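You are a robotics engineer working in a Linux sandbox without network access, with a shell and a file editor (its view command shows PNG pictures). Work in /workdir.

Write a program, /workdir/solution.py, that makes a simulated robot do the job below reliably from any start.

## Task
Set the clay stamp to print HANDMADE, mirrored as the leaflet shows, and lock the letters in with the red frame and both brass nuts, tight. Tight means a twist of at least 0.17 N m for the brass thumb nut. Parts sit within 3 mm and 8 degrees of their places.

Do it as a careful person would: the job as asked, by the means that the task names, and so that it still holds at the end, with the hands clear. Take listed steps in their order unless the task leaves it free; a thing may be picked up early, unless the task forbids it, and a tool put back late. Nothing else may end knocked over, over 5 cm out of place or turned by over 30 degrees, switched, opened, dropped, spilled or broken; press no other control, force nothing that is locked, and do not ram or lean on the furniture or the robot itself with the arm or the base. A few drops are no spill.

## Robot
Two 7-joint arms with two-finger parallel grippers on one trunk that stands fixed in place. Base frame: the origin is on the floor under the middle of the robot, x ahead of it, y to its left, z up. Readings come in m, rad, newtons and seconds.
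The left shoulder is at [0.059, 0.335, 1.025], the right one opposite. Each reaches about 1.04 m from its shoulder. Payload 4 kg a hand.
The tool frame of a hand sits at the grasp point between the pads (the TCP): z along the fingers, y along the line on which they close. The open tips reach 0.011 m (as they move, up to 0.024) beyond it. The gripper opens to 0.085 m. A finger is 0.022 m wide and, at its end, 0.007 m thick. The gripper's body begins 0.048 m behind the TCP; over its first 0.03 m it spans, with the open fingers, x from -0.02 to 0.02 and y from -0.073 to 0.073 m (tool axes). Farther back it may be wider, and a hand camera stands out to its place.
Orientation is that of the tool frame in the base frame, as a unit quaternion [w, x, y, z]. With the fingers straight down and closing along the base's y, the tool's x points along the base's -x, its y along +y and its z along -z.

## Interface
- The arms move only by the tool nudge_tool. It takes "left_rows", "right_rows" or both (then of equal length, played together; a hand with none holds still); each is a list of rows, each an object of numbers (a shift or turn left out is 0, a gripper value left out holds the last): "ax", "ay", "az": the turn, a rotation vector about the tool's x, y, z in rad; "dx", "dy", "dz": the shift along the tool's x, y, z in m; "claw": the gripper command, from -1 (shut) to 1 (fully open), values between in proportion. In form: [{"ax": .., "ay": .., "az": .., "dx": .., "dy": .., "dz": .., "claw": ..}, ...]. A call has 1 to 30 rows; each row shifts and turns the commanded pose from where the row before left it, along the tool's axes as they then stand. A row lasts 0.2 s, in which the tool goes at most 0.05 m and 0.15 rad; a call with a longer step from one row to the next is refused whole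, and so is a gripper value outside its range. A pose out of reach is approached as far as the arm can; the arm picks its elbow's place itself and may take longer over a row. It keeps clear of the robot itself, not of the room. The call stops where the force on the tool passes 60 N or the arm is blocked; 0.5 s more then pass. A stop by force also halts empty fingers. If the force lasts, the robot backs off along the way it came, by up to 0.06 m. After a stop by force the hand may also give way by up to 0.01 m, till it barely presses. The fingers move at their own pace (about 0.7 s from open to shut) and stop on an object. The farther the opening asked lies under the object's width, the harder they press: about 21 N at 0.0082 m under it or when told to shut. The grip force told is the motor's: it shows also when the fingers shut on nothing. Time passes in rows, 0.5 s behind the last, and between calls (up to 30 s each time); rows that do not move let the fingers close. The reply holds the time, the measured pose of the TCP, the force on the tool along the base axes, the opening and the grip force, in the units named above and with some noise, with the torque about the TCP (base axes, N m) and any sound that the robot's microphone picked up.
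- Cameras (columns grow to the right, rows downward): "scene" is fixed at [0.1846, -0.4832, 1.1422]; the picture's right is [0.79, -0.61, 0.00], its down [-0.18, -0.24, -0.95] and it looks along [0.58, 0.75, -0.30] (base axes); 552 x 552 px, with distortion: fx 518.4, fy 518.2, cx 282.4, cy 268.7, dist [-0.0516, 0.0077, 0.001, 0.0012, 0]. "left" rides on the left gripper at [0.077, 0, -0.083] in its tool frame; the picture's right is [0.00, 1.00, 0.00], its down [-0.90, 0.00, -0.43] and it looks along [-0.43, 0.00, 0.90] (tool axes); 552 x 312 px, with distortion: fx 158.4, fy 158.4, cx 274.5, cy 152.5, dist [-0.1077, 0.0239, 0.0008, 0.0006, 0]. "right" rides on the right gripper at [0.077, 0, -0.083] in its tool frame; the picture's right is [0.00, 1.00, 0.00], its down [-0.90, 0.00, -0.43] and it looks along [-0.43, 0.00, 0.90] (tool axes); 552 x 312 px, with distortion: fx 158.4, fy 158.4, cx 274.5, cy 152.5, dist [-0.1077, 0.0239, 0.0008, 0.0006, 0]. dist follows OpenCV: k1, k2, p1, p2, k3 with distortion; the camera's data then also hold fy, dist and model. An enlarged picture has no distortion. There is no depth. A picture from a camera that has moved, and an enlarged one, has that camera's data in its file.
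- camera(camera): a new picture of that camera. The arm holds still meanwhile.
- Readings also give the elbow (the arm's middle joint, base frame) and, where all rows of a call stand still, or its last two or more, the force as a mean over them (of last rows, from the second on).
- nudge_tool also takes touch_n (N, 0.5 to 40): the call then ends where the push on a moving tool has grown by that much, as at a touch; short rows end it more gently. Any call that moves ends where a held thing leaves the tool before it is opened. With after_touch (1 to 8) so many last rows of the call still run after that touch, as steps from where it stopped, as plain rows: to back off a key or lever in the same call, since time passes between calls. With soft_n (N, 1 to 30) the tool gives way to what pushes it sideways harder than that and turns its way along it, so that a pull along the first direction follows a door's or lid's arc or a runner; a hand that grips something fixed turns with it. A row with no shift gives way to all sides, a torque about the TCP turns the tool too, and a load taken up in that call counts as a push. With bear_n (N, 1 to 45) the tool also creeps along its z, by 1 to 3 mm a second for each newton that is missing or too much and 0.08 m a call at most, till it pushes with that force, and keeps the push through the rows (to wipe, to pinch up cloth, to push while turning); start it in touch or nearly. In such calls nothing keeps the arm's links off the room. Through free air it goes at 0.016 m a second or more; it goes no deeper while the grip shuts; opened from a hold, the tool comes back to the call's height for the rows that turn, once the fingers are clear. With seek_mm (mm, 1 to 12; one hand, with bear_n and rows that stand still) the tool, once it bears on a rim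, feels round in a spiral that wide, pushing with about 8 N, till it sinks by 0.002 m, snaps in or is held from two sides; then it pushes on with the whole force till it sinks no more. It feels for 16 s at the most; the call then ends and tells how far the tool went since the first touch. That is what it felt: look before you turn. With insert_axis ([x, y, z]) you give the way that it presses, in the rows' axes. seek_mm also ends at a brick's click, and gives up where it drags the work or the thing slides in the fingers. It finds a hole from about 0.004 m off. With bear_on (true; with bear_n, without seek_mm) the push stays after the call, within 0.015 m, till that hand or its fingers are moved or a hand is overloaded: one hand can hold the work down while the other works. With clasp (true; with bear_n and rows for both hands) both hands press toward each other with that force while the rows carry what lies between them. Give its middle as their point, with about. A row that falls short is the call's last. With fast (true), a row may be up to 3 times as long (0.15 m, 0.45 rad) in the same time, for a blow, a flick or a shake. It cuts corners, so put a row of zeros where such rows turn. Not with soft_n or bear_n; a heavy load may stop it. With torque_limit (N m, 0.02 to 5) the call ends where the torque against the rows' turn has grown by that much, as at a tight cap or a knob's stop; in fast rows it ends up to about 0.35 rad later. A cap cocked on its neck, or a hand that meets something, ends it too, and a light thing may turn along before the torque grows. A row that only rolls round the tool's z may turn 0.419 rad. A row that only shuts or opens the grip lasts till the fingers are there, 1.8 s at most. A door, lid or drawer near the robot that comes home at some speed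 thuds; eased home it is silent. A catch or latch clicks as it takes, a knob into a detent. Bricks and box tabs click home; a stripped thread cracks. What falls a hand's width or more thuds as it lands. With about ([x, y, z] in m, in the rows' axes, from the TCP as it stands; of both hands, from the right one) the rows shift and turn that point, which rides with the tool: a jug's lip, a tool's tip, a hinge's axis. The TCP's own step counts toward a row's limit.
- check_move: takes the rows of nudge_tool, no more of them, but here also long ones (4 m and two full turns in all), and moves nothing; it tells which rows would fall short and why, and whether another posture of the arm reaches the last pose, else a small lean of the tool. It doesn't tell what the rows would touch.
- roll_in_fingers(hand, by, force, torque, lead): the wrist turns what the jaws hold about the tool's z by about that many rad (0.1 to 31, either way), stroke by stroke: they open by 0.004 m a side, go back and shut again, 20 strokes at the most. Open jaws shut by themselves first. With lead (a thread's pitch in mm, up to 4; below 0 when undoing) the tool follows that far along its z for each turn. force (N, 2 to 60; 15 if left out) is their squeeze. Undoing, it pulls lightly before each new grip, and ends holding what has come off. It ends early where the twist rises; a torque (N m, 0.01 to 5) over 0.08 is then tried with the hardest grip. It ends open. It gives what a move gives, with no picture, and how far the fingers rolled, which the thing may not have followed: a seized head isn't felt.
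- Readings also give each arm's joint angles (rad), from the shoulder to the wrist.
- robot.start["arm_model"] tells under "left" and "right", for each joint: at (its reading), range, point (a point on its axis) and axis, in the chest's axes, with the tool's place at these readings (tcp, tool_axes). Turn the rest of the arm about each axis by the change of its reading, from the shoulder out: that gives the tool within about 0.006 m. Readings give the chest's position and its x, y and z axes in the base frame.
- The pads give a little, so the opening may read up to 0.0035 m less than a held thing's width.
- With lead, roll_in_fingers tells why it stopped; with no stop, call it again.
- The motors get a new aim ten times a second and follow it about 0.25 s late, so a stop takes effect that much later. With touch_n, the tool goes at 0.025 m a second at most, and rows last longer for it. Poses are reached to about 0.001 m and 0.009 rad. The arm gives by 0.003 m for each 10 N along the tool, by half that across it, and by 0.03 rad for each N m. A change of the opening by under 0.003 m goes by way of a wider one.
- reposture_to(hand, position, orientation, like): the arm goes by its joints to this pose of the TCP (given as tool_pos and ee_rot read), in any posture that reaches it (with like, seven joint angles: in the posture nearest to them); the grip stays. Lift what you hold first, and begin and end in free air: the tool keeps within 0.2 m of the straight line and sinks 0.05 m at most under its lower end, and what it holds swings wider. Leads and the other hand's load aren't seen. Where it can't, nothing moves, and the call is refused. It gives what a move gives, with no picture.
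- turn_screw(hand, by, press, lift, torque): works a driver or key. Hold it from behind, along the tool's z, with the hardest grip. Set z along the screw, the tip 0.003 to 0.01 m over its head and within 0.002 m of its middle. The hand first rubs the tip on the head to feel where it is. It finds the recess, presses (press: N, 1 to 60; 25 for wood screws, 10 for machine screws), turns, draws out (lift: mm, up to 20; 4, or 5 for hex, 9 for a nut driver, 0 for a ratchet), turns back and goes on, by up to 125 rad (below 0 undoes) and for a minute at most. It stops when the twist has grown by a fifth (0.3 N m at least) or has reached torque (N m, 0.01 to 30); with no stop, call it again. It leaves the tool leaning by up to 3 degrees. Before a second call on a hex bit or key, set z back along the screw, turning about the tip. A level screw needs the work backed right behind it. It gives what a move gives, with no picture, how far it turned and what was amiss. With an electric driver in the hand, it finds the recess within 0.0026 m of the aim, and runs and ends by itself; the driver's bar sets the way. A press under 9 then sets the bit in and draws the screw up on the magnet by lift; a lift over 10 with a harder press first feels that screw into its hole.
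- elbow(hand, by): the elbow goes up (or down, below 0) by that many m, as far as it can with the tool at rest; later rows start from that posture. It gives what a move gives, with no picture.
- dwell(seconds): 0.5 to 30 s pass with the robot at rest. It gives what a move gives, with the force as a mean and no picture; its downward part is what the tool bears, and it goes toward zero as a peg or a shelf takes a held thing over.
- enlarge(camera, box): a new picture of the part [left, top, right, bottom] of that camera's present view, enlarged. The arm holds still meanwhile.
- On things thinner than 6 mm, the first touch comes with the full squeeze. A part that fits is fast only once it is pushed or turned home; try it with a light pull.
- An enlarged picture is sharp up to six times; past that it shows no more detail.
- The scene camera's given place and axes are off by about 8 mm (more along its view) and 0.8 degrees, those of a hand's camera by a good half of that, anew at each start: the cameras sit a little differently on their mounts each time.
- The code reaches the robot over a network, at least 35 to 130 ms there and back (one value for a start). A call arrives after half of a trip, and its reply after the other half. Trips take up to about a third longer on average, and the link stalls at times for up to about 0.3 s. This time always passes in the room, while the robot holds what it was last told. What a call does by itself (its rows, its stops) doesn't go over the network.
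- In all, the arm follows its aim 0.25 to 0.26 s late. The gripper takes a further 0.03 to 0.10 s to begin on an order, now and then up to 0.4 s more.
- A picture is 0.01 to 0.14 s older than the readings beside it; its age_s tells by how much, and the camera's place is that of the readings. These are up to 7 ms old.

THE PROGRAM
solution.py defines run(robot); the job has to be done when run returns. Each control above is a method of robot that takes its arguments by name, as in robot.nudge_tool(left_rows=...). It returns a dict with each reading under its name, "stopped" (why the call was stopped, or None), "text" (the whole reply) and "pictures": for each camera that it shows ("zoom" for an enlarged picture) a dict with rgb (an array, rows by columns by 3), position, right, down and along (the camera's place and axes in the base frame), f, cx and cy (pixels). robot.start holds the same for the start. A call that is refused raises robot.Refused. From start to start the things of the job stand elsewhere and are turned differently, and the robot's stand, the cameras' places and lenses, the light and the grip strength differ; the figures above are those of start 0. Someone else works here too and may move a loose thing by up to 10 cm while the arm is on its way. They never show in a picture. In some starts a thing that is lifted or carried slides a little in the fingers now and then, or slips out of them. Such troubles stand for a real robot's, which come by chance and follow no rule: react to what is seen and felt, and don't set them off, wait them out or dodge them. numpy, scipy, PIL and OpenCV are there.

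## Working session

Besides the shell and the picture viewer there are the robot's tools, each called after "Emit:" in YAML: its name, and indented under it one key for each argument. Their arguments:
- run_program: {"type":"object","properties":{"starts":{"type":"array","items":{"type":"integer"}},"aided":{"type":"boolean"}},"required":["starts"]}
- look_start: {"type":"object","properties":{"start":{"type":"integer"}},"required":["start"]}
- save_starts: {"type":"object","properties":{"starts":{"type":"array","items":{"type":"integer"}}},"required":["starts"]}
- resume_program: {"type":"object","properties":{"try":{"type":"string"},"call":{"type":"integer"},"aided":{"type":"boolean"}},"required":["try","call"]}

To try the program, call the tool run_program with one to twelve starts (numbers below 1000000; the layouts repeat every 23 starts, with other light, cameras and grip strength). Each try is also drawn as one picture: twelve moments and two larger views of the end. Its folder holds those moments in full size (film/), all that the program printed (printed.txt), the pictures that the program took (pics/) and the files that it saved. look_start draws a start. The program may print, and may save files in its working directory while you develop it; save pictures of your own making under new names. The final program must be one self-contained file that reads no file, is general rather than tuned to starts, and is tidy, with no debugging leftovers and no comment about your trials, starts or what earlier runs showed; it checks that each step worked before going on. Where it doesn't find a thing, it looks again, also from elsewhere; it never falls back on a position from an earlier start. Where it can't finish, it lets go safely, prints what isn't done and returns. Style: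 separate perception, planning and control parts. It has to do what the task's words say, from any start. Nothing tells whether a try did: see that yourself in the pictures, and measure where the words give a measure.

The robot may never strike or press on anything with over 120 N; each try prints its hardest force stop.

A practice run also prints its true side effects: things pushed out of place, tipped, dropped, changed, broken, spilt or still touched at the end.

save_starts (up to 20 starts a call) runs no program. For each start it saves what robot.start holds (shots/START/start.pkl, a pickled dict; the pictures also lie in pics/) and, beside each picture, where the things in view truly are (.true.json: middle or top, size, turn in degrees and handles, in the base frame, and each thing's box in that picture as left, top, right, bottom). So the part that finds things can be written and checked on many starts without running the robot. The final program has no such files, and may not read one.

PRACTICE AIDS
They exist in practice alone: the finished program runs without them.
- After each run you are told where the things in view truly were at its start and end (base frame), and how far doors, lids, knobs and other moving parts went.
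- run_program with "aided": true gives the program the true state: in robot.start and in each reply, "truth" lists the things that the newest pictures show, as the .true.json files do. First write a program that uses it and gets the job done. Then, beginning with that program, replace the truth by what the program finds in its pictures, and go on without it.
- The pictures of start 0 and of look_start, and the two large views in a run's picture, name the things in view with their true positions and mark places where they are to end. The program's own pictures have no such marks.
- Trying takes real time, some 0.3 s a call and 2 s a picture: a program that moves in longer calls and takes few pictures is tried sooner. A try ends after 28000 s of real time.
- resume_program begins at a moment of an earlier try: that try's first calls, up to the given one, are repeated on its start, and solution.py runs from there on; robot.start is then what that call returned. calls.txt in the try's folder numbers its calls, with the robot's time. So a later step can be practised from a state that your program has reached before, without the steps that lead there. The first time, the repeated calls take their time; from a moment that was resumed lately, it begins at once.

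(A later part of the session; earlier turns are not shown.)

Emit:
run_program:
  starts: [0,1,3,5,9,10,14,15,17,18,21,22]
  aided: true

```text
start 0: the program ran to its end; ended at 1099 s after 722 calls; force stops 0; side effects: none; picture: runs/027_start0/film.png
truly, at the start (base frame, m): type holder middle [0.742, 0.081, 0.755], turned -82.0 degrees; letter h block middle [0.565, 0.116, 0.76], turned -89.0 degrees; letter a block middle [0.567, 0.166, 0.76], turned -96.0 degrees; letter n block middle [0.629, 0.214, 0.76], turned -90.0 degrees; letter d block middle [0.562, 0.016, 0.76], turned 92.0 degrees; letter m block middle [0.624, 0.064, 0.76], turned -94.0 degrees; letter a block middle [0.622, 0.014, 0.76], turned -87.0 degrees; letter d block middle [0.627, 0.164, 0.76], turned 85.0 degrees; letter e block middle [0.564, 0.066, 0.76], turned -95.0 degrees; clamp frame middle [0.854, 0.153, 0.756], turned -85.0 degrees; brass thumb nut middle [0.681, 0.294, 0.746], turned -80.0 degrees; brass thumb nut middle [0.734, -0.086, 0.746], turned -65.0 degrees; letter t block middle [0.569, 0.216, 0.76], turned -97.0 degrees; brush carton middle [0.64, -0.218, 0.749], turned -2.0 degrees; letter k block middle [0.625, 0.114, 0.76], turned -88.0 degrees; type tray middle [0.595, 0.115, 0.745], turned -92.0 degrees
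truly, at the end (base frame, m): type holder middle [0.741, 0.082, 0.755], turned -82.0 degrees; letter h block middle [0.75, 0.016, 0.763], turned -82.0 degrees; letter a block middle [0.737, 0.11, 0.763], turned -82.0 degrees; letter n block middle [0.745, 0.054, 0.763], turned -82.0 degrees; letter d block middle [0.743, 0.072, 0.763], turned -82.0 degrees; letter m block middle [0.74, 0.092, 0.763], turned -82.0 degrees; letter a block middle [0.747, 0.035, 0.763], turned -82.0 degrees; letter d block middle [0.735, 0.129, 0.763], turned -82.0 degrees; letter e block middle [0.732, 0.148, 0.763], turned -82.0 degrees; clamp frame middle [0.741, 0.083, 0.756], turned -82.0 degrees; brass thumb nut middle [0.756, -0.029, 0.764], turned -126.0 degrees; brass thumb nut middle [0.727, 0.193, 0.764], turned -68.0 degrees; letter k block middle [0.625, 0.114, 0.76], turned -88.0 degrees; type tray middle [0.595, 0.115, 0.745], turned -92.0 degrees; letter t block middle [0.569, 0.216, 0.76], turned -97.0 degrees; frame rest middle [0.854, 0.153, 0.747], turned -85.0 degrees
The stamp is set and locked. elbow 0.4762

start 1: the program ran to its end; ended at 476 s after 371 calls; force stops 0; side effects: none; picture: runs/027_start1/film.png
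truly, at the start (base frame, m): type holder middle [0.733, 0.132, 0.755], turned -92.0 degrees; letter h block middle [0.556, 0.05, 0.76], turned -86.0 degrees; letter a block middle [0.555, 0.1, 0.76], turned -93.0 degrees; letter n block middle [0.615, 0.151, 0.76], turned -87.0 degrees; letter d block middle [0.557, -0.05, 0.76], turned 95.0 degrees; letter m block middle [0.616, 0.001, 0.76], turned -91.0 degrees; letter a block middle [0.617, -0.049, 0.76], turned -84.0 degrees; letter d block middle [0.615, 0.101, 0.76], turned 88.0 degrees; letter e block middle [0.556, 0.0, 0.76], turned -92.0 degrees; clamp frame middle [0.868, 0.088, 0.756], turned -94.0 degrees; brass thumb nut middle [0.649, 0.255, 0.746], turned -114.0 degrees; brass thumb nut middle [0.747, -0.063, 0.746], turned -74.0 degrees; letter t block middle [0.555, 0.15, 0.76], turned -94.0 degrees; brush carton middle [0.64, -0.218, 0.749], turned -2.0 degrees; letter k block middle [0.616, 0.051, 0.76], turned -85.0 degrees; type tray middle [0.586, 0.05, 0.745], turned -89.0 degrees
truly, at the end (base frame, m): type holder middle [0.733, 0.132, 0.755], turned -92.0 degrees; letter h block middle [0.731, 0.065, 0.763], turned -92.0 degrees; letter a block middle [0.735, 0.16, 0.763], turned -92.0 degrees; letter n block middle [0.733, 0.103, 0.763], turned -92.0 degrees; letter d block middle [0.733, 0.122, 0.763], turned -91.0 degrees; letter m block middle [0.734, 0.141, 0.763], turned -92.0 degrees; letter a block middle [0.732, 0.084, 0.763], turned -92.0 degrees; letter d block middle [0.735, 0.179, 0.763], turned -92.0 degrees; letter e block middle [0.736, 0.198, 0.763], turned -91.0 degrees; clamp frame middle [0.868, 0.088, 0.756], turned -94.0 degrees; brass thumb nut middle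 [0.649, 0.255, 0.746], turned -114.0 degrees; brass thumb nut middle [0.747, -0.063, 0.746], turned -74.0 degrees; frame rest middle [0.868, 0.088, 0.747], turned -94.0 degrees; clay stamp leaflet middle [1.041, 0.078, 0.873], turned -95.0 degrees; letter k block middle [0.616, 0.051, 0.76], turned -85.0 degrees; type tray middle [0.586, 0.05, 0.745], turned -89.0 degrees
frame: the arm fell short of a pose | frame: the arm fell short of a pose | frame: the arm fell short of a pose | frame: the arm fell short of a pose | frame: the arm fell short of a pose | Not done: frame, left nut, right nut elbow 0.451

start 3: the program ran to its end; ended at 1243 s after 639 calls; force stops 0; side effects: none; picture: runs/027_start3/film.png
truly, at the start (base frame, m): type holder middle [0.741, 0.092, 0.755], turned -82.0 degrees; letter h block middle [0.564, 0.112, 0.76], turned -90.0 degrees; letter a block middle [0.567, 0.162, 0.76], turned -97.0 degrees; letter n block middle [0.629, 0.209, 0.76], turned -91.0 degrees; letter d block middle [0.559, 0.012, 0.76], turned 91.0 degrees; letter m block middle [0.622, 0.059, 0.76], turned -95.0 degrees; letter a block middle [0.619, 0.009, 0.76], turned -88.0 degrees; letter d block middle [0.627, 0.159, 0.76], turned 84.0 degrees; letter e block middle [0.562, 0.062, 0.76], turned -96.0 degrees; clamp frame middle [0.844, 0.104, 0.756], turned -82.0 degrees; brass thumb nut middle [0.791, 0.315, 0.746], turned -107.0 degrees; brass thumb nut middle [0.637, -0.077, 0.746], turned -100.0 degrees; letter t block middle [0.569, 0.212, 0.76], turned -98.0 degrees; letter k block middle [0.624, 0.109, 0.76], turned -89.0 degrees; type tray middle [0.594, 0.11, 0.745], turned -93.0 degrees; brush carton middle [0.64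, -0.218, 0.749], turned -2.0 degrees
truly, at the end (base frame, m): type holder middle [0.741, 0.092, 0.755], turned -82.0 degrees; letter h block middle [0.749, 0.026, 0.763], turned -82.0 degrees; letter a block middle [0.737, 0.12, 0.763], turned -82.0 degrees; letter n block middle [0.744, 0.064, 0.763], turned -82.0 degrees; letter d block middle [0.742, 0.082, 0.763], turned -82.0 degrees; letter m block middle [0.739, 0.101, 0.763], turned -82.0 degrees; letter a block middle [0.747, 0.044, 0.763], turned -82.0 degrees; letter d block middle [0.734, 0.139, 0.763], turned -82.0 degrees; letter e block middle [0.731, 0.158, 0.763], turned -82.0 degrees; clamp frame middle [0.74, 0.092, 0.756], turned -82.0 degrees; brass thumb nut middle [0.725, 0.202, 0.764], turned -123.0 degrees; brass thumb nut middle [0.637, -0.077, 0.746], turned -100.0 degrees; letter k block middle [0.624, 0.109, 0.76], turned -89.0 degrees; letter t block middle [0.569, 0.212, 0.76], turned -98.0 degrees; frame rest middle [0.844, 0.104, 0.747], turned -82.0 degrees; type tray middle [0.594, 0.11, 0.745], turned -93.0 degrees
left nut: the fingers did not close on the part | left nut: a move was cut short (stopped in row 2 (left hand): the held thing left the tool; the commanded pose is now the measured one) | left nut: the fingers met something on the way down | left nut: the nut does not get tight | left nut: the nut does not get tight | Not done: left nut, right nut elbow 0.4981

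start 5: the program ran to its end; ended at 954 s after 625 calls; force stops 0; side effects: none; picture: runs/027_start5/film.png
truly, at the start (base frame, m): type holder middle [0.749, 0.138, 0.755], turned -94.0 degrees; letter h block middle [0.563, 0.089, 0.76], turned -85.0 degrees; letter a block middle [0.561, 0.139, 0.76], turned -92.0 degrees; letter n block middle [0.619, 0.191, 0.76], turned -86.0 degrees; letter d block middle [0.567, -0.011, 0.76], turned 96.0 degrees; letter m block middle [0.625, 0.041, 0.76], turned -90.0 degrees; letter a block middle [0.627, -0.009, 0.76], turned -83.0 degrees; letter d block middle [0.621, 0.141, 0.76], turned 89.0 degrees; letter e block middle [0.565, 0.039, 0.76], turned -91.0 degrees; clamp frame middle [0.832, 0.082, 0.756], turned -89.0 degrees; brass thumb nut middle [0.636, 0.288, 0.746], turned -82.0 degrees; brass thumb nut middle [0.736, -0.078, 0.746], turned -109.0 degrees; brush carton middle [0.64, -0.218, 0.749], turned -2.0 degrees; letter t block middle [0.559, 0.188, 0.76], turned -93.0 degrees; brown mailer left inner wall middle [0.647, -0.314, 0.741], turned to 0.0 degrees (shut 90.0, open 0.0); brown mailer left front ear middle [0.566, -0.377, 0.741], turned to -0.0 degrees (shut 90.0, open 0.0)
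truly, at the end (base frame, m): type holder middle [0.748, 0.137, 0.755], turned -94.0 degrees; letter h block middle [0.743, 0.071, 0.763], turned -94.0 degrees; letter a block middle [0.749, 0.166, 0.763], turned -94.0 degrees; letter n block middle [0.745, 0.109, 0.763], turned -94.0 degrees; letter d block middle [0.747, 0.128, 0.763], turned -94.0 degrees; letter m block middle [0.748, 0.147, 0.763], turned -94.0 degrees; letter a block middle [0.744, 0.09, 0.763], turned -93.0 degrees; letter d block middle [0.75, 0.185, 0.763], turned -94.0 degrees; letter e block middle [0.751, 0.204, 0.763], turned -94.0 degrees; clamp frame middle [0.747, 0.138, 0.756], turned -94.0 degrees; brass thumb nut middle [0.755, 0.249, 0.764], turned -108.0 degrees; brass thumb nut middle [0.74, 0.026, 0.764], turned -128.0 degrees; letter k block middle [0.623, 0.091, 0.76], turned -84.0 degrees; type tray middle [0.593, 0.09, 0.745], turned -88.0 degrees; letter t block middle [0.559, 0.188, 0.76], turned -93.0 degrees; frame rest middle [0.832, 0.082, 0.747], turned -89.0 degrees
truly, parts that move: brown mailer left inner wall turns from 90 (shut) to 0 (open) degrees: 0 at the start, 0 to 0 on the way, 0 at the end; brown mailer left front ear turns from 90 (shut) to 0 (open) degrees: -0 at the start, -0 to -0 on the way, -0 at the end
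The stamp is set and locked. elbow 0.493

start 9: the program ran to its end; ended at 1000 s after 626 calls; force stops 0; side effects: none; picture: runs/027_start9/film.png
truly, at the start (base frame, m): type holder middle [0.751, 0.113, 0.755], turned -82.0 degrees; letter h block middle [0.57, 0.107, 0.76], turned -85.0 degrees; letter a block middle [0.568, 0.157, 0.76], turned -92.0 degrees; letter n block middle [0.626, 0.209, 0.76], turned -86.0 degrees; letter d block middle [0.574, 0.007, 0.76], turned 96.0 degrees; letter m block middle [0.632, 0.059, 0.76], turned -90.0 degrees; letter a block middle [0.634, 0.009, 0.76], turned -83.0 degrees; letter d block middle [0.628, 0.159, 0.76], turned 89.0 degrees; letter e block middle [0.572, 0.057, 0.76], turned -91.0 degrees; clamp frame middle [0.854, 0.105, 0.756], turned -82.0 degrees; brass thumb nut middle [0.65, 0.291, 0.746], turned -103.0 degrees; brass thumb nut middle [0.72, -0.122, 0.746], turned -68.0 degrees; letter t block middle [0.566, 0.207, 0.76], turned -93.0 degrees; letter k block middle [0.63, 0.109, 0.76], turned -84.0 degrees; type tray middle [0.6, 0.108, 0.745], turned -88.0 degrees; brush carton middle [0.64, -0.218, 0.749], turned -2.0 degrees
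truly, at the end (base frame, m): type holder middle [0.751, 0.114, 0.755], turned -82.0 degrees; letter h block middle [0.76, 0.048, 0.763], turned -82.0 degrees; letter a block middle [0.747, 0.142, 0.763], turned -82.0 degrees; letter n block middle [0.755, 0.086, 0.763], turned -82.0 degrees; letter d block middle [0.752, 0.105, 0.763], turned -81.0 degrees; letter m block middle [0.749, 0.123, 0.763], turned -82.0 degrees; letter a block middle [0.757, 0.067, 0.763], turned -81.0 degrees; letter d block middle [0.744, 0.161, 0.763], turned -82.0 degrees; letter e block middle [0.741, 0.18, 0.763], turned -81.0 degrees; clamp frame middle [0.751, 0.115, 0.756], turned -82.0 degrees; brass thumb nut middle [0.767, 0.003, 0.764], turned -148.0 degrees; brass thumb nut middle [0.734, 0.225, 0.764], turned -66.0 degrees; letter k block middle [0.63, 0.109, 0.76], turned -84.0 degrees; type tray middle [0.6, 0.108, 0.745], turned -88.0 degrees; letter t block middle [0.566, 0.207, 0.76], turned -93.0 degrees; frame rest middle [0.854, 0.105, 0.747], turned -82.0 degrees
truly, parts that move: brown mailer left inner wall turns from 90 (shut) to 0 (open) degrees: 0 at the start, 0 to 0 on the way, 0 at the end; brown mailer left wall top turns from 90 (shut) to 0 (open) degrees: 0 at the start, 0 to 0 on the way, 0 at the end
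letter 4 (D): the fingers did not close on the part | The stamp is set and locked. elbow 0.4502

start 10: the program ran to its end; ended at 932 s after 616 calls; force stops 0; side effects: none; picture: runs/027_start10/film.png
truly, at the start (base frame, m): type holder middle [0.738, 0.138, 0.755], turned -84.0 degrees; letter h block middle [0.571, 0.107, 0.76], turned -84.0 degrees; letter a block middle [0.568, 0.157, 0.76], turned -91.0 degrees; letter n block middle [0.626, 0.21, 0.76], turned -85.0 degrees; letter d block middle [0.575, 0.007, 0.76], turned 97.0 degrees; letter m block middle [0.633, 0.06, 0.76], turned -89.0 degrees; letter a block middle [0.635, 0.01, 0.76], turned -82.0 degrees; letter d block middle [0.628, 0.16, 0.76], turned 90.0 degrees; letter e block middle [0.573, 0.057, 0.76], turned -90.0 degrees; clamp frame middle [0.856, 0.139, 0.756], turned -104.0 degrees; brass thumb nut middle [0.754, 0.309, 0.746], turned -108.0 degrees; brass thumb nut middle [0.7, -0.105, 0.746], turned -117.0 degrees; letter t block middle [0.566, 0.207, 0.76], turned -92.0 degrees; letter k block middle [0.63, 0.11, 0.76], turned -83.0 degrees; type tray middle [0.601, 0.108, 0.745], turned -87.0 degrees; brush carton middle [0.64, -0.218, 0.749], turned -2.0 degrees
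truly, at the end (base frame, m): type holder middle [0.736, 0.138, 0.755], turned -83.0 degrees; letter h block middle [0.743, 0.072, 0.763], turned -84.0 degrees; letter a block middle [0.732, 0.166, 0.763], turned -83.0 degrees; letter n block middle [0.739, 0.11, 0.763], turned -83.0 degrees; letter d block middle [0.736, 0.129, 0.763], turned -83.0 degrees; letter m block middle [0.734, 0.147, 0.763], turned -83.0 degrees; letter a block middle [0.741, 0.091, 0.763], turned -83.0 degrees; letter d block middle [0.73, 0.185, 0.763], turned -83.0 degrees; letter e block middle [0.728, 0.204, 0.763], turned -83.0 degrees; clamp frame middle [0.736, 0.138, 0.756], turned -83.0 degrees; brass thumb nut middle [0.723, 0.249, 0.764], turned -126.0 degrees; brass thumb nut middle [0.749, 0.027, 0.764], turned -130.0 degrees; letter k block middle [0.63, 0.11, 0.76], turned -83.0 degrees; type tray middle [0.601, 0.108, 0.745], turned -87.0 degrees; letter t block middle [0.566, 0.207, 0.76], turned -92.0 degrees; frame rest middle [0.856, 0.139, 0.747], turned -104.0 degrees
truly, parts that move: brown mailer left inner wall turns from 90 (shut) to 0 (open) degrees: 0 at the start, 0 to 0 on the way, 0 at the end
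The stamp is set and locked. elbow 0.4483

start 14: the program ran to its end; ended at 974 s after 618 calls; force stops 0; side effects: none; picture: runs/027_start14/film.png
truly, at the start (base frame, m): type holder middle [0.74, 0.082, 0.755], turned -93.0 degrees; letter h block middle [0.563, 0.148, 0.76], turned -84.0 degrees; letter a block middle [0.561, 0.198, 0.76], turned -91.0 degrees; letter n block middle [0.619, 0.25, 0.76], turned -85.0 degrees; letter d block middle [0.568, 0.048, 0.76], turned 97.0 degrees; letter m block middle [0.625, 0.1, 0.76], turned -89.0 degrees; letter a block middle [0.628, 0.051, 0.76], turned -82.0 degrees; letter d block middle [0.621, 0.2, 0.76], turned 90.0 degrees; letter e block middle [0.566, 0.098, 0.76], turned -90.0 degrees; clamp frame middle [0.85, 0.139, 0.756], turned -109.0 degrees; brass thumb nut middle [0.757, 0.294, 0.746], turned -94.0 degrees; brass thumb nut middle [0.665, -0.096, 0.746], turned -124.0 degrees; letter t block middle [0.559, 0.248, 0.76], turned -92.0 degrees; letter k block middle [0.623, 0.15, 0.76], turned -83.0 degrees; type tray middle [0.593, 0.149, 0.745], turned -87.0 degrees; brush carton middle [0.64, -0.218, 0.749], turned -2.0 degrees
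truly, at the end (base frame, m): type holder middle [0.738, 0.082, 0.755], turned -93.0 degrees; letter h block middle [0.734, 0.016, 0.763], turned -93.0 degrees; letter a block middle [0.74, 0.11, 0.763], turned -93.0 degrees; letter n block middle [0.737, 0.054, 0.763], turned -93.0 degrees; letter d block middle [0.738, 0.073, 0.763], turned -93.0 degrees; letter m block middle [0.739, 0.092, 0.763], turned -93.0 degrees; letter a block middle [0.735, 0.035, 0.763], turned -93.0 degrees; letter d block middle [0.741, 0.13, 0.763], turned -93.0 degrees; letter e block middle [0.742, 0.149, 0.763], turned -93.0 degrees; clamp frame middle [0.738, 0.083, 0.756], turned -93.0 degrees; brass thumb nut middle [0.745, 0.194, 0.764], turned -127.0 degrees; brass thumb nut middle [0.732, -0.03, 0.764], turned -143.0 degrees; letter k block middle [0.623, 0.15, 0.76], turned -83.0 degrees; type tray middle [0.593, 0.149, 0.745], turned -87.0 degrees; brush carton middle [0.64, -0.218, 0.749], turned -2.0 degrees; frame rest middle [0.85, 0.139, 0.747], turned -109.0 degrees
truly, parts that move: brown mailer left inner wall turns from 90 (shut) to 0 (open) degrees: 0 at the start, 0 to 0 on the way, 0 at the end
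The stamp is set and locked. elbow 0.4696

start 15: the program ran to its end; ended at 993 s after 606 calls; force stops 0; side effects: none; picture: runs/027_start15/film.png
truly, at the start (base frame, m): type holder middle [0.751, 0.127, 0.755], turned -89.0 degrees; letter h block middle [0.573, 0.105, 0.76], turned -85.0 degrees; letter a block middle [0.571, 0.155, 0.76], turned -92.0 degrees; letter n block middle [0.629, 0.207, 0.76], turned -86.0 degrees; letter d block middle [0.577, 0.005, 0.76], turned 96.0 degrees; letter m block middle [0.635, 0.057, 0.76], turned -90.0 degrees; letter a block middle [0.637, 0.007, 0.76], turned -83.0 degrees; letter d block middle [0.631, 0.157, 0.76], turned 89.0 degrees; letter e block middle [0.575, 0.055, 0.76], turned -91.0 degrees; clamp frame middle [0.837, 0.142, 0.756], turned -97.0 degrees; brass thumb nut middle [0.609, 0.286, 0.746], turned -95.0 degrees; brass thumb nut middle [0.666, -0.076, 0.746], turned -124.0 degrees; letter t block middle [0.569, 0.205, 0.76], turned -93.0 degrees; letter k block middle [0.633, 0.107, 0.76], turned -84.0 degrees; type tray middle [0.603, 0.106, 0.745], turned -88.0 degrees; brush carton middle [0.64, -0.218, 0.749], turned -2.0 degrees
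truly, at the end (base frame, m): type holder middle [0.748, 0.127, 0.755], turned -90.0 degrees; letter h block middle [0.749, 0.061, 0.763], turned -89.0 degrees; letter a block middle [0.748, 0.156, 0.763], turned -89.0 degrees; letter n block middle [0.748, 0.099, 0.763], turned -90.0 degrees; letter d block middle [0.748, 0.118, 0.763], turned -89.0 degrees; letter m block middle [0.748, 0.137, 0.763], turned -89.0 degrees; letter a block middle [0.749, 0.08, 0.763], turned -89.0 degrees; letter d block middle [0.748, 0.175, 0.763], turned -89.0 degrees; letter e block middle [0.748, 0.194, 0.763], turned -89.0 degrees; clamp frame middle [0.747, 0.128, 0.756], turned -90.0 degrees; brass thumb nut middle [0.747, 0.239, 0.764], turned -121.0 degrees; brass thumb nut middle [0.749, 0.015, 0.764], turned -131.0 degrees; letter k block middle [0.633, 0.107, 0.76], turned -84.0 degrees; type tray middle [0.603, 0.106, 0.745], turned -88.0 degrees; letter t block middle [0.569, 0.205, 0.76], turned -93.0 degrees; frame rest middle [0.837, 0.142, 0.747], turned -97.0 degrees
The stamp is set and locked. elbow 0.5091

start 17: the program ran to its end; ended at 994 s after 636 calls; force stops 0; side effects: none; picture: runs/027_start17/film.png
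truly, at the start (base frame, m): type holder middle [0.734, 0.106, 0.755], turned -94.0 degrees; letter h block middle [0.568, 0.096, 0.76], turned -83.0 degrees; letter a block middle [0.564, 0.146, 0.76], turned -90.0 degrees; letter n block middle [0.62, 0.2, 0.76], turned -84.0 degrees; letter d block middle [0.575, -0.004, 0.76], turned 98.0 degrees; letter m block middle [0.631, 0.051, 0.76], turned -88.0 degrees; letter a block middle [0.635, 0.001, 0.76], turned -81.0 degrees; letter d block middle [0.624, 0.15, 0.76], turned 91.0 degrees; letter e block middle [0.571, 0.046, 0.76], turned -89.0 degrees; clamp frame middle [0.834, 0.053, 0.756], turned -83.0 degrees; brass thumb nut middle [0.649, 0.295, 0.746], turned -62.0 degrees; brass thumb nut middle [0.723, -0.129, 0.746], turned -84.0 degrees; letter t block middle [0.56, 0.196, 0.76], turned -91.0 degrees; letter k block middle [0.627, 0.101, 0.76], turned -82.0 degrees; type tray middle [0.597, 0.098, 0.745], turned -86.0 degrees; brush carton middle [0.64, -0.218, 0.749], turned -2.0 degrees
truly, at the end (base frame, m): type holder middle [0.733, 0.106, 0.755], turned -95.0 degrees; letter h block middle [0.728, 0.04, 0.763], turned -95.0 degrees; letter a block middle [0.735, 0.135, 0.763], turned -95.0 degrees; letter n block middle [0.731, 0.078, 0.763], turned -95.0 degrees; letter d block middle [0.732, 0.097, 0.763], turned -95.0 degrees; letter m block middle [0.734, 0.116, 0.763], turned -95.0 degrees; letter a block middle [0.729, 0.059, 0.763], turned -95.0 degrees; letter d block middle [0.737, 0.154, 0.763], turned -94.0 degrees; letter e block middle [0.739, 0.173, 0.763], turned -94.0 degrees; clamp frame middle [0.734, 0.107, 0.756], turned -95.0 degrees; brass thumb nut middle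 [0.724, -0.005, 0.764], turned -107.0 degrees; brass thumb nut middle [0.742, 0.218, 0.764], turned -82.0 degrees; letter k block middle [0.627, 0.101, 0.76], turned -82.0 degrees; type tray middle [0.597, 0.098, 0.745], turned -86.0 degrees; letter t block middle [0.56, 0.196, 0.76], turned -91.0 degrees; frame rest middle [0.834, 0.053, 0.747], turned -83.0 degrees
truly, parts that move: brown mailer left inner wall turns from 90 (shut) to 0 (open) degrees: 0 at the start, 0 to 0 on the way, 0 at the end
frame: a move was cut short (stopped in row 4 (left hand): the held thing left the tool; the commanded pose is now the measured one) | The stamp is set and locked. elbow 0.5093

start 18: the program ran to its end; ended at 968 s after 626 calls; force stops 0; side effects: none; picture: runs/027_start18/film.png
truly, at the start (base frame, m): type holder middle [0.745, 0.093, 0.755], turned -92.0 degrees; letter h block middle [0.58, 0.126, 0.76], turned -93.0 degrees; letter a block middle [0.585, 0.176, 0.76], turned -100.0 degrees; letter n block middle [0.65, 0.22, 0.76], turned -94.0 degrees; letter d block middle [0.57, 0.027, 0.76], turned 88.0 degrees; letter m block middle [0.635, 0.07, 0.76], turned -98.0 degrees; letter a block middle [0.629, 0.021, 0.76], turned -91.0 degrees; letter d block middle [0.645, 0.17, 0.76], turned 81.0 degrees; letter e block middle [0.575, 0.076, 0.76], turned -99.0 degrees; clamp frame middle [0.845, 0.111, 0.756], turned -93.0 degrees; brass thumb nut middle [0.754, 0.314, 0.746], turned -94.0 degrees; brass thumb nut middle [0.644, -0.069, 0.746], turned -79.0 degrees; letter t block middle [0.59, 0.226, 0.76], turned -101.0 degrees; letter k block middle [0.64, 0.12, 0.76], turned -92.0 degrees; type tray middle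 [0.61, 0.123, 0.745], turned -96.0 degrees; brush carton middle [0.64, -0.218, 0.749], turned -2.0 degrees
truly, at the end (base frame, m): type holder middle [0.743, 0.093, 0.755], turned -92.0 degrees; letter h block middle [0.74, 0.027, 0.763], turned -92.0 degrees; letter a block middle [0.744, 0.122, 0.763], turned -92.0 degrees; letter n block middle [0.742, 0.065, 0.763], turned -92.0 degrees; letter d block middle [0.744, 0.141, 0.763], turned -92.0 degrees; letter m block middle [0.743, 0.103, 0.763], turned -92.0 degrees; letter a block middle [0.741, 0.046, 0.763], turned -92.0 degrees; letter d block middle [0.742, 0.084, 0.763], turned -92.0 degrees; letter e block middle [0.745, 0.16, 0.763], turned -92.0 degrees; clamp frame middle [0.743, 0.094, 0.756], turned -92.0 degrees; brass thumb nut middle [0.747, 0.205, 0.764], turned -145.0 degrees; brass thumb nut middle [0.739, -0.019, 0.764], turned -96.0 degrees; letter k block middle [0.64, 0.12, 0.76], turned -92.0 degrees; type tray middle [0.61, 0.123, 0.745], turned -96.0 degrees; letter t block middle [0.59, 0.226, 0.76], turned -101.0 degrees; frame rest middle [0.845, 0.111, 0.747], turned -93.0 degrees
The stamp is set and locked. elbow 0.461

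start 21: the program ran to its end; ended at 508 s after 384 calls; force stops 0; side effects: none; picture: runs/027_start21/film.png
truly, at the start (base frame, m): type holder middle [0.729, 0.128, 0.755], turned -86.0 degrees; letter h block middle [0.561, 0.178, 0.76], turned -86.0 degrees; letter a block middle [0.56, 0.228, 0.76], turned -93.0 degrees; letter n block middle [0.618, 0.279, 0.76], turned -87.0 degrees; letter d block middle [0.563, 0.078, 0.76], turned 95.0 degrees; letter m block middle [0.622, 0.129, 0.76], turned -91.0 degrees; letter a block middle [0.623, 0.079, 0.76], turned -84.0 degrees; letter d block middle [0.62, 0.229, 0.76], turned 88.0 degrees; letter e block middle [0.562, 0.128, 0.76], turned -92.0 degrees; clamp frame middle [0.848, 0.033, 0.756], turned -85.0 degrees; brass thumb nut middle [0.857, 0.265, 0.746], turned -93.0 degrees; brass thumb nut middle [0.655, -0.093, 0.746], turned -102.0 degrees; brush carton middle [0.64, -0.218, 0.749], turned -2.0 degrees; letter t block middle [0.558, 0.278, 0.76], turned -94.0 degrees; letter k block middle [0.621, 0.179, 0.76], turned -85.0 degrees; type tray middle [0.591, 0.179, 0.745], turned -89.0 degrees
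truly, at the end (base frame, m): type holder middle [0.729, 0.128, 0.755], turned -86.0 degrees; letter h block middle [0.734, 0.062, 0.763], turned -86.0 degrees; letter a block middle [0.727, 0.156, 0.763], turned -86.0 degrees; letter n block middle [0.731, 0.099, 0.763], turned -86.0 degrees; letter d block middle [0.729, 0.118, 0.763], turned -87.0 degrees; letter m block middle [0.728, 0.138, 0.763], turned -86.0 degrees; letter a block middle [0.732, 0.08, 0.763], turned -86.0 degrees; letter d block middle [0.725, 0.175, 0.763], turned -86.0 degrees; letter e block middle [0.725, 0.194, 0.763], turned -86.0 degrees; clamp frame middle [0.848, 0.033, 0.756], turned -85.0 degrees; brass thumb nut middle [0.857, 0.265, 0.746], turned -93.0 degrees; brass thumb nut middle [0.655, -0.093, 0.746], turned -102.0 degrees; frame rest middle [0.848, 0.033, 0.747], turned -85.0 degrees; clay stamp leaflet middle [1.054, 0.048, 0.873], turned -93.0 degrees; trinket dish middle [0.765, -0.215, 0.75], turned -90.0 degrees; letter k block middle [0.621, 0.179, 0.76], turned -85.0 degrees
frame: the arm fell short of a pose | frame: the arm fell short of a pose | frame: the arm fell short of a pose | frame: the arm fell short of a pose | frame: the arm fell short of a pose | Not done: frame, left nut, right nut elbow 0.5149

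start 22: the program ran to its end; ended at 596 s after 427 calls; force stops 0; side effects: none; picture: runs/027_start22/film.png
truly, at the start (base frame, m): type holder middle [0.739, 0.098, 0.755], turned -88.0 degrees; letter h block middle [0.57, 0.094, 0.76], turned -81.0 degrees; letter a block middle [0.565, 0.144, 0.76], turned -88.0 degrees; letter n block middle [0.619, 0.2, 0.76], turned -82.0 degrees; letter d block middle [0.581, -0.005, 0.76], turned 100.0 degrees; letter m block middle [0.635, 0.051, 0.76], turned -86.0 degrees; letter a block middle [0.64, 0.001, 0.76], turned -79.0 degrees; letter d block middle [0.624, 0.15, 0.76], turned 93.0 degrees; letter e block middle [0.575, 0.044, 0.76], turned -87.0 degrees; clamp frame middle [0.86, 0.106, 0.756], turned -75.0 degrees; brass thumb nut middle [0.756, 0.282, 0.746], turned -72.0 degrees; brass thumb nut middle [0.733, -0.076, 0.746], turned -109.0 degrees; letter t block middle [0.56, 0.193, 0.76], turned -89.0 degrees; brush carton middle [0.64, -0.218, 0.749], turned -2.0 degrees; letter k block middle [0.63, 0.1, 0.76], turned -80.0 degrees; type tray middle [0.6, 0.097, 0.745], turned -84.0 degrees
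truly, at the end (base frame, m): type holder middle [0.739, 0.098, 0.755], turned -88.0 degrees; letter h block middle [0.742, 0.032, 0.763], turned -88.0 degrees; letter a block middle [0.738, 0.127, 0.763], turned -88.0 degrees; letter n block middle [0.74, 0.07, 0.763], turned -88.0 degrees; letter d block middle [0.74, 0.089, 0.763], turned -88.0 degrees; letter m block middle [0.739, 0.108, 0.763], turned -87.0 degrees; letter a block middle [0.741, 0.051, 0.763], turned -88.0 degrees; letter d block middle [0.738, 0.146, 0.763], turned -87.0 degrees; letter e block middle [0.737, 0.165, 0.763], turned -88.0 degrees; clamp frame middle [0.86, 0.106, 0.756], turned -75.0 degrees; brass thumb nut middle [0.756, 0.282, 0.746], turned -72.0 degrees; brass thumb nut middle [0.733, -0.076, 0.746], turned -109.0 degrees; frame rest middle [0.86, 0.106, 0.747], turned -75.0 degrees; clay stamp leaflet middle [1.052, 0.094, 0.873], turned -87.0 degrees; letter k block middle [0.63, 0.1, 0.76], turned -80.0 degrees; type tray middle [0.6, 0.097, 0.745], turned -84.0 degrees
letter 4 (D): the fingers did not close on the part | frame: the arm fell short of a pose | frame: the arm fell short of a pose | frame: the arm fell short of a pose | frame: the arm fell short of a pose | frame: the arm fell short of a pose | Not done: frame, left nut, right nut elbow 0.4537
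```

```bash
cd /workdir; for s in 1 21 22; do echo == $s; sed -n '/letter 8 (E): done/,$p' runs/027_start$s/log.txt | cut -c1-170 | head -16; done; echo == 3; sed -n '/frame: done/,$p' runs/027_start3/log.txt | cut -c1-330; echo == 17;  sed -n '/letter 8 (E): done/,/frame: done/p' runs/027_start17/log.txt | cut -c1-170
```

```text
== 1
letter 8 (E): done at 357 s
   [55 inspect_frame 362.0]
   [56 inspect_frame 363.4]
  frame [0.8687 0.088  0.7529] [ -0.16  -0.09 -93.93] 0.16 0.97 624
  rail [-93.9   0.   21. ] [0.54204381 0.01001971 0.75045804]
frame: the arm fell short of a pose
home [ 0.164  0.08   0.026  1.684 -0.003  1.374  1.435] 377.5 None
   [57 inspect_frame 382.3]
   [58 inspect_frame 383.7]
  frame [0.7369 0.135  0.7523] [ -0.    -0.   -93.83] 0.0 0.0 1
   [59 wide_view 385.4]
   [60 inspect_frame 388.3]
   [61 inspect_frame 389.9]
  frame [0.8686 0.088  0.7535] [ -0.1   -0.17 -93.94] 0.17 0.98 629
  rail [-93.9   0.   21. ] [0.54204381 0.01001971 0.75045804]
frame: the arm fell short of a pose
== 21
letter 8 (E): done at 379 s
   [55 inspect_frame 384.6]
   [56 inspect_frame 386.3]
  frame [0.8476 0.0326 0.7531] [ -0.18  -0.21 -84.53] 0.25 0.99 622
  rail [-84.5  -0.   22.5] [0.54666818 0.137349   0.7508325 ]
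frame: the arm fell short of a pose
home [ 0.201  0.084  0.063  1.681 -0.002  1.379  1.429] 401.1 None
   [57 inspect_frame 405.8]
   [58 inspect_frame 407.5]
  frame [0.74   0.1252 0.7454] [  1.79   0.38 -86.34] 1.66 0.02 12
   [59 wide_view 409.2]
   [60 inspect_frame 412.3]
   [61 inspect_frame 414.0]
  frame [0.8479 0.0325 0.7535] [ -0.25  -0.33 -84.51] 0.38 0.99 633
  rail [-84.5  -0.   22.5] [0.54666818 0.137349   0.7508325 ]
frame: the arm fell short of a pose
== 22
letter 8 (E): done at 462 s
   [63 inspect_frame 468.3]
   [64 inspect_frame 469.9]
  frame [0.8602 0.1056 0.7534] [ -0.01   0.01 -74.55] 0.02 0.98 581
  rail [-74.5  -0.   21. ] [0.55898996 0.05234398 0.75072508]
frame: the arm fell short of a pose
home [0.178 0.08  0.037 1.684 0.    1.375 1.428] 485.6 None
   [65 inspect_frame 490.7]
   [66 inspect_frame 492.3]
  frame [0.7515 0.0862 0.7527] [  0.     0.   -87.69] 0.0 0.01 7
   [67 wide_view 494.3]
   [68 inspect_frame 497.3]
   [69 inspect_frame 499.1]
  frame [0.8602 0.1057 0.7531] [  0.12   0.06 -74.55] 0.12 0.98 579
  rail [-74.5   0.   21. ] [0.55898996 0.05234398 0.75072508]
frame: the arm fell short of a pose
== 3
frame: done at 489 s
   [66 find_nut 494.1]
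  nut [0.7905 0.3151 0.7402] 0.97 1.0
left nut: the fingers did not close on the part
home [0.147 0.084 0.003 1.681 0.    1.377 1.426] 516.9 None
   [67 find_stud 521.9]
  end [0.1 0.3 0. ] -82.08 0.94 1.0 78
  stud 0.27
   [68 wide_view 523.7]
   [69 wide_view 526.5]
   [70 wide_view 530.3]
   [71 find_nut 533.9]
  nut [0.6998 0.294  0.7402] 0.97 1.0
   [72 measure_held 541.7]
  slide [ 0.18 -0.34  0.  ] 0.0 0.74 0.0248
left nut: a move was cut short (stopped in row 2 (left hand): the held thing left the tool; the commanded pose is now the measured one)
home [0.178 0.08  0.038 1.686 0.    1.372 1.429] 554.7 None
   [73 find_stud 559.4]
  end [-0.  0.  0.] -82.02 0.85 1.0 71
  stud 0.3
   [74 wide_view 561.3]
   [75 wide_view 563.3]
   [76 find_nut 566.7]
  nut [0.6856 0.2553 0.7402] 0.98 1.0
   [77 measure_held 574.1]
  slide [ 0.41 -0.04  0.  ] -0.0 0.61 0.0245
   [78 find_stud 577.5]
  end [-0.2 -0.4  0. ] -82.0 0.78 1.0 65
  touch 0.1
   [79 measure_held 584.0]
  slide [-0.26 -0.66  0.  ] 0.0 0.55 0.0245
  felt -2.8
   [80 find_stud 594.5]
  end [-0.  -0.4  0. ] -81.96 0.7 0.84 65
  stud 0.96
   [81 nut_on_stud 597.4]
  nut on stud [ 0.6 -0.4 -2.6] 0.88
  strokes [   0.  134. -171.]
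   tuck [0.3538 0.1065 1.2256] [0.3739 0.1936 1.2708] 603.8 None
left nut: the fingers met something on the way down
home [ 0.201  0.082  0.065  1.684 -0.005  1.374  1.433] 628.7 None
   [82 find_stud 633.7]
  end [ 0.2 -0.1  0. ] -81.95 0.7 0.84 65
  stud 0.95
   [83 nut_on_stud 636.6]
  nut on stud [ 0.7 -0.4 -3. ] 0.9
  strokes [   0.  134. -171.]
   tuck [0.3077 0.1173 1.2907] [0.3237 0.1796 1.3169] 641.1 None
left nut: the nut does not get tight
home [ 0.089  0.086 -0.058  1.681  0.003  1.377  1.426] 925.0 None
   [84 find_stud 929.8]
  end [ 0.3 -0.2  0. ] -81.98 0.67 0.84 64
  stud 0.95
   [85 nut_on_stud 932.6]
  nut on stud [ 0.3 -0.1 -2.9] 0.93
  strokes [   0.  134. -171.]
   tuck [0.3086 0.1213 1.2927] [0.3247 0.1815 1.3163] 937.1 None
left nut: the nut does not get tight
Not done: left nut, right nut
== 17
letter 8 (E): done at 350 s
   [55 inspect_frame 355.3]
   [56 inspect_frame 356.9]
  frame [0.8344 0.0524 0.7533] [ -0.25  -0.05 -83.49] 0.23 0.98 625
  rail [-83.5   0.   18. ] [0.55578006 0.05418691 0.75100458]
   [57 measure_held 369.3]
  slide [ 0.74  1.07 -1.19] -4.1 0.95 0.0111
   tuck [0.3435 0.0233 1.0854] [0.3789 0.1221 1.2041] 375.8 None
   [58 inspect_frame 389.3]
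   [59 inspect_frame 390.7]
  frame [0.5551 0.0524 0.7513] [0.14 0.54 4.07] 0.56 1.0 580
   [60 measure_row 396.0]
   [61 measure_row 397.6]
  row 0.49 0.73 0.95 236 [0.   0.07 0.  ] -3.8
  grasp [4.1 0.  0. ]
   [62 measure_held 412.2]
  slide [-0.98  0.36 -0.98] -3.1 1.0 0.0421
frame: a move was cut short (stopped in row 4 (left hand): the held thing left the tool; the commanded pose is now the measured one)
home [ 0.154  0.082  0.012  1.684 -0.002  1.374  1.431] 426.3 None
   [63 inspect_frame 431.8]
   [64 inspect_frame 433.2]
  frame [0.7346 0.1098 0.7528] [  0.     0.   -93.76] 0.0 0.0 1
   [65 wide_view 435.0]
   [66 wide_view 437.8]
   [67 wide_view 441.4]
   [68 inspect_frame 444.1]
   [69 inspect_frame 445.5]
  frame [0.5559 0.0539 0.7513] [  -0.82    0.45 -175.45] 0.61 1.0 587
   [70 measure_row 450.4]
   [71 measure_row 452.0]
  row 0.5 0.74 0.96 235 [0.   0.08 0.  ] -3.9
  grasp [4.6 0.  0. ]
   [72 measure_held 462.4]
  slide [-0.14  0.31 -0.9 ] -3.0 1.0 0.0421
   [73 measure_held 471.2]
  slide [ 0.26  0.01 -0.62] 0.3 0.97 0.0421
  hover True [-0.2  0.1 26.9 -1.6 -3.2 -2.6]
  felt -0.4
   [74 inspect_frame 495.9]
   [75 inspect_frame 497.5]
  frame [0.7352 0.1063 0.7529] [ -0.12  -0.21 -93.82] 0.21 0.79 510
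frame: done at 498 s
```

```bash
cd /workdir && for s in 0 5 9 10 14 15 17 18; do echo == $s; grep -h -A3 -E "twists" runs/027_start$s/log.txt | grep -v -E "^   \[|end \[|stud|--" | tr -d '\n' | sed 's/  */ /g; s/twists/\ntwists/g' | cut -c1-300; echo; done; grep -h "  touch" runs/027_start*/log.txt | awk '{printf "%s ", $2}'; echo; grep -h "  felt" runs/027_start*/log.txt | awk '{printf "%s ", $2}'; echo; grep -h -c "press" runs/027_start*/log.txt | tr '\n' ' '
```

```text
== 0
 
twists NOT [-0. -0. -0.03 0.01 0.05 0.03 -0.02 0.03 0.01 -0.02 -0.02 -0.02] 21.3 resisted 7 236 0.0 
twists NOT [ 0.13 0.16 0.14 0.13 0.05 0.08 0.04 0.07 0.02 -0.01 0.09 0.17 0.18 0.12 0.09 0.11 0.04 0.06 -0. -0.01 0.07 0.13 0.21 0.13 0.1 0.14 0.11 0.08 0.06 -0.02 0.06 0.14 0.15 0.15 0.17 0.11 0.11 0.08 0.01 -0.09] 20.8 resisted 8 1 0.0 
twists [0.19 0.21 0.28] 20.5 
twists [ 0.08 0.07 0.03 0.02 0.1 0.1 0.16 0.15 0.2 0.12 0.08 0.02 0.04 -0.01 -0. 0.15 0.2 0.15 0.12 0.07 0.11 0.11 0.04 0.06 -0. 0.15 0.19] 21.0

== 5
 
twists [0.06 0.08 0.16 0.17 0.27 0.23 0.31] 44.0 
twists [0.08 0.16 0.19 0.26 0.19 0.17 0.15 0.19 0.23 0.27] 44.2

== 9
 
twists [ 0.06 0.07 0.05 0.02 0.14 0.1 0.09 0.16 0.15 0.16 0.23 0.22 0.17 0.19 0.15 0.11 0.12 0.04 -0. 0.13 0.15 0.28] 21.4 
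twists [ 0.05 0.04 0.13 0.19 0.32 0.14 0.17 0.19 0.14 0.1 0.12 -0.01 0.07 0.2 0.19 0.11 0.2 0.16] 21.8

== 10
 
twists NOT [ 0.02 -0.02 -0.03 0.06 -0.01 0.03 -0.01 0.01 0.03 -0.02 0.03 0.01] 20.3 resisted 7 114 0.0 
twists [-0.01 0.04 0.02 0.02 0.04 0.06 0.01 0.06 0.06 0.11 0.05 0.08 0.1 0.06 0.06 0.08 0.07 0.07 0.09 0.08 0.07 0.04 0.03 0.05 0.03 0.04 0.05 0.13 0.23 0.25 0.24 0.28] 21.2 
twists [0.05 0.08 0.12 0.11 0.03 0. 0.14 0.17 0.16 0.2 0.19 0.23 0.19 0.13 0.08 0.05 0.09 0.06 0.1 0.14 0.21 0.24 0.18 0.19] 21.0

== 14
 
twists NOT [ 0.03 0.01 0.04 0.02 0. -0.01 0.01 0.02 0.04 0.04 0. 0.03] 38.9 resisted 7 82 0.2 
twists [0.02 0.05 0.08 0.09 0.08 0.08 0.1 0.01 0.18 0.2 0.27 0.25 0.36] 39.0 
twists [ 0.15 0.13 0.2 0.19 0.17 0.06 0.06 -0.06 0.15 0.26 0.19 0.16 0.31] 38.7

== 15
 
twists [0.03 0.06 0.07 0.1 0.13 0.16 0.12 0.28 0.21 0.32] 43.0 
twists [0.12 0.14 0.17 0.18 0.11 0.08 0.05 0.11 0.22 0.22 0.29] 42.6

== 17
 
twists [0.09 0.1 0.14 0.14 0.24 0.29 0.34] 34.9 
twists [0.12 0.08 0.23 0.21 0.16 0.15 0.08 0.09 0.05 0.29] 34.8

== 18
 
twists [ 0.04 0.05 0.03 -0.02 -0.02 0.02 0.05 0.02 0.02 0.06 0.08 0.1 0.09 0.11 0.1 0.12 0.1 0.13 0.07 0.05 0.06 0.11 0.06 0.08 0.06 0.06 0.12 0.14 0.2 0.25 0.29] 31.7 
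twists [0.06 0.09 0.14 0.14 0.09 0.28 0.27 0.31] 31.7

-0.1 0.5 0.1 0.4 0.1 0.1 0.1 0.3 -0.3 0.2 0.1 3.9 0.1 0.2 4.5 2.3 0.3 0.3 -0.3 0.2 0.2 0.3 0.5 0.1 0.3 0.3 -0.2 -0.0 0.1 0.4 0.2 0.1 0.2 0.4 0.4 0.2 -0.1 0.1 0.3 0.1 0.4 0.2 0.5 0.3 1.7 0.3 0.1 -0.2 -0.4 0.3 0.1 0.4 3.0 0.2 0.2 0.0 -0.0 -0.1 0.1 0.6 -0.0 -0.1 0.0 0.2 0.5 -0.2 -0.1 -0.1 0.4 0.3 0.3 0.3 0.1 0.1 0.2 0.5 0.3 0.1 0.1 0.2 0.1 -0.1 0.4 0.3 0.4 0.4 0.2 0.2 0.5 0.2 0.2 -0.0 0.1 0.2 0.2 0.2 0.1 0.4 0.1 0.4 0.2 0.2 -0.0 0.4 0.3 -0.2 0.2 0.2 0.6 2.7 0.3 -0.4 0.1 
-1.6 -1.3 1.7 -0.2 -1.4 -0.8 -1.3 -1.3 0.4 -0.1 -1.4 -1.5 -1.3 -1.4 -1.4 -1.0 -0.7 -0.5 -1.5 -1.1 -1.5 -1.2 -1.1 -1.5 -1.2 -1.3 -1.4 0.8 -0.6 -0.4 -1.3 -1.2 -1.3 -1.3 -1.3 -1.2 -1.4 -1.4 0.2 -0.9 -0.8 -1.5 -1.2 -1.3 -1.2 -1.5 -1.1 -1.1 -0.7 1.1 -0.5 -0.4 -0.6 -1.2 -1.4 -1.5 -1.4 -1.5 -1.2 -1.4 -0.4 -0.7 -0.7 -1.4 -1.7 -1.3 -1.0 -1.1 -1.2 -1.3 -1.0 2.5 -0.5 -0.7 -1.4 -1.5 -1.4 0.1 -1.1 -1.2 0.7 0.1 -1.3 -1.1 -1.2 -1.2 -1.3 -1.0 -1.6 -1.1 -1.4 -1.6 -1.3 -1.3 -1.6 -1.2 -1.5 -0.9 0.0 -2.8 -1.4 -1.1 -1.5 -1.2 -1.3 -1.1 -1.2 -1.2 0.6 -0.6 -0.7 -1.1 -1.1 -1.0 -1.0 -1.1 -1.5 -0.6 -1.4 -0.2 -0.5 -2.0 
6 3 1 4 4 6 1 5 4 1 2 6 
```

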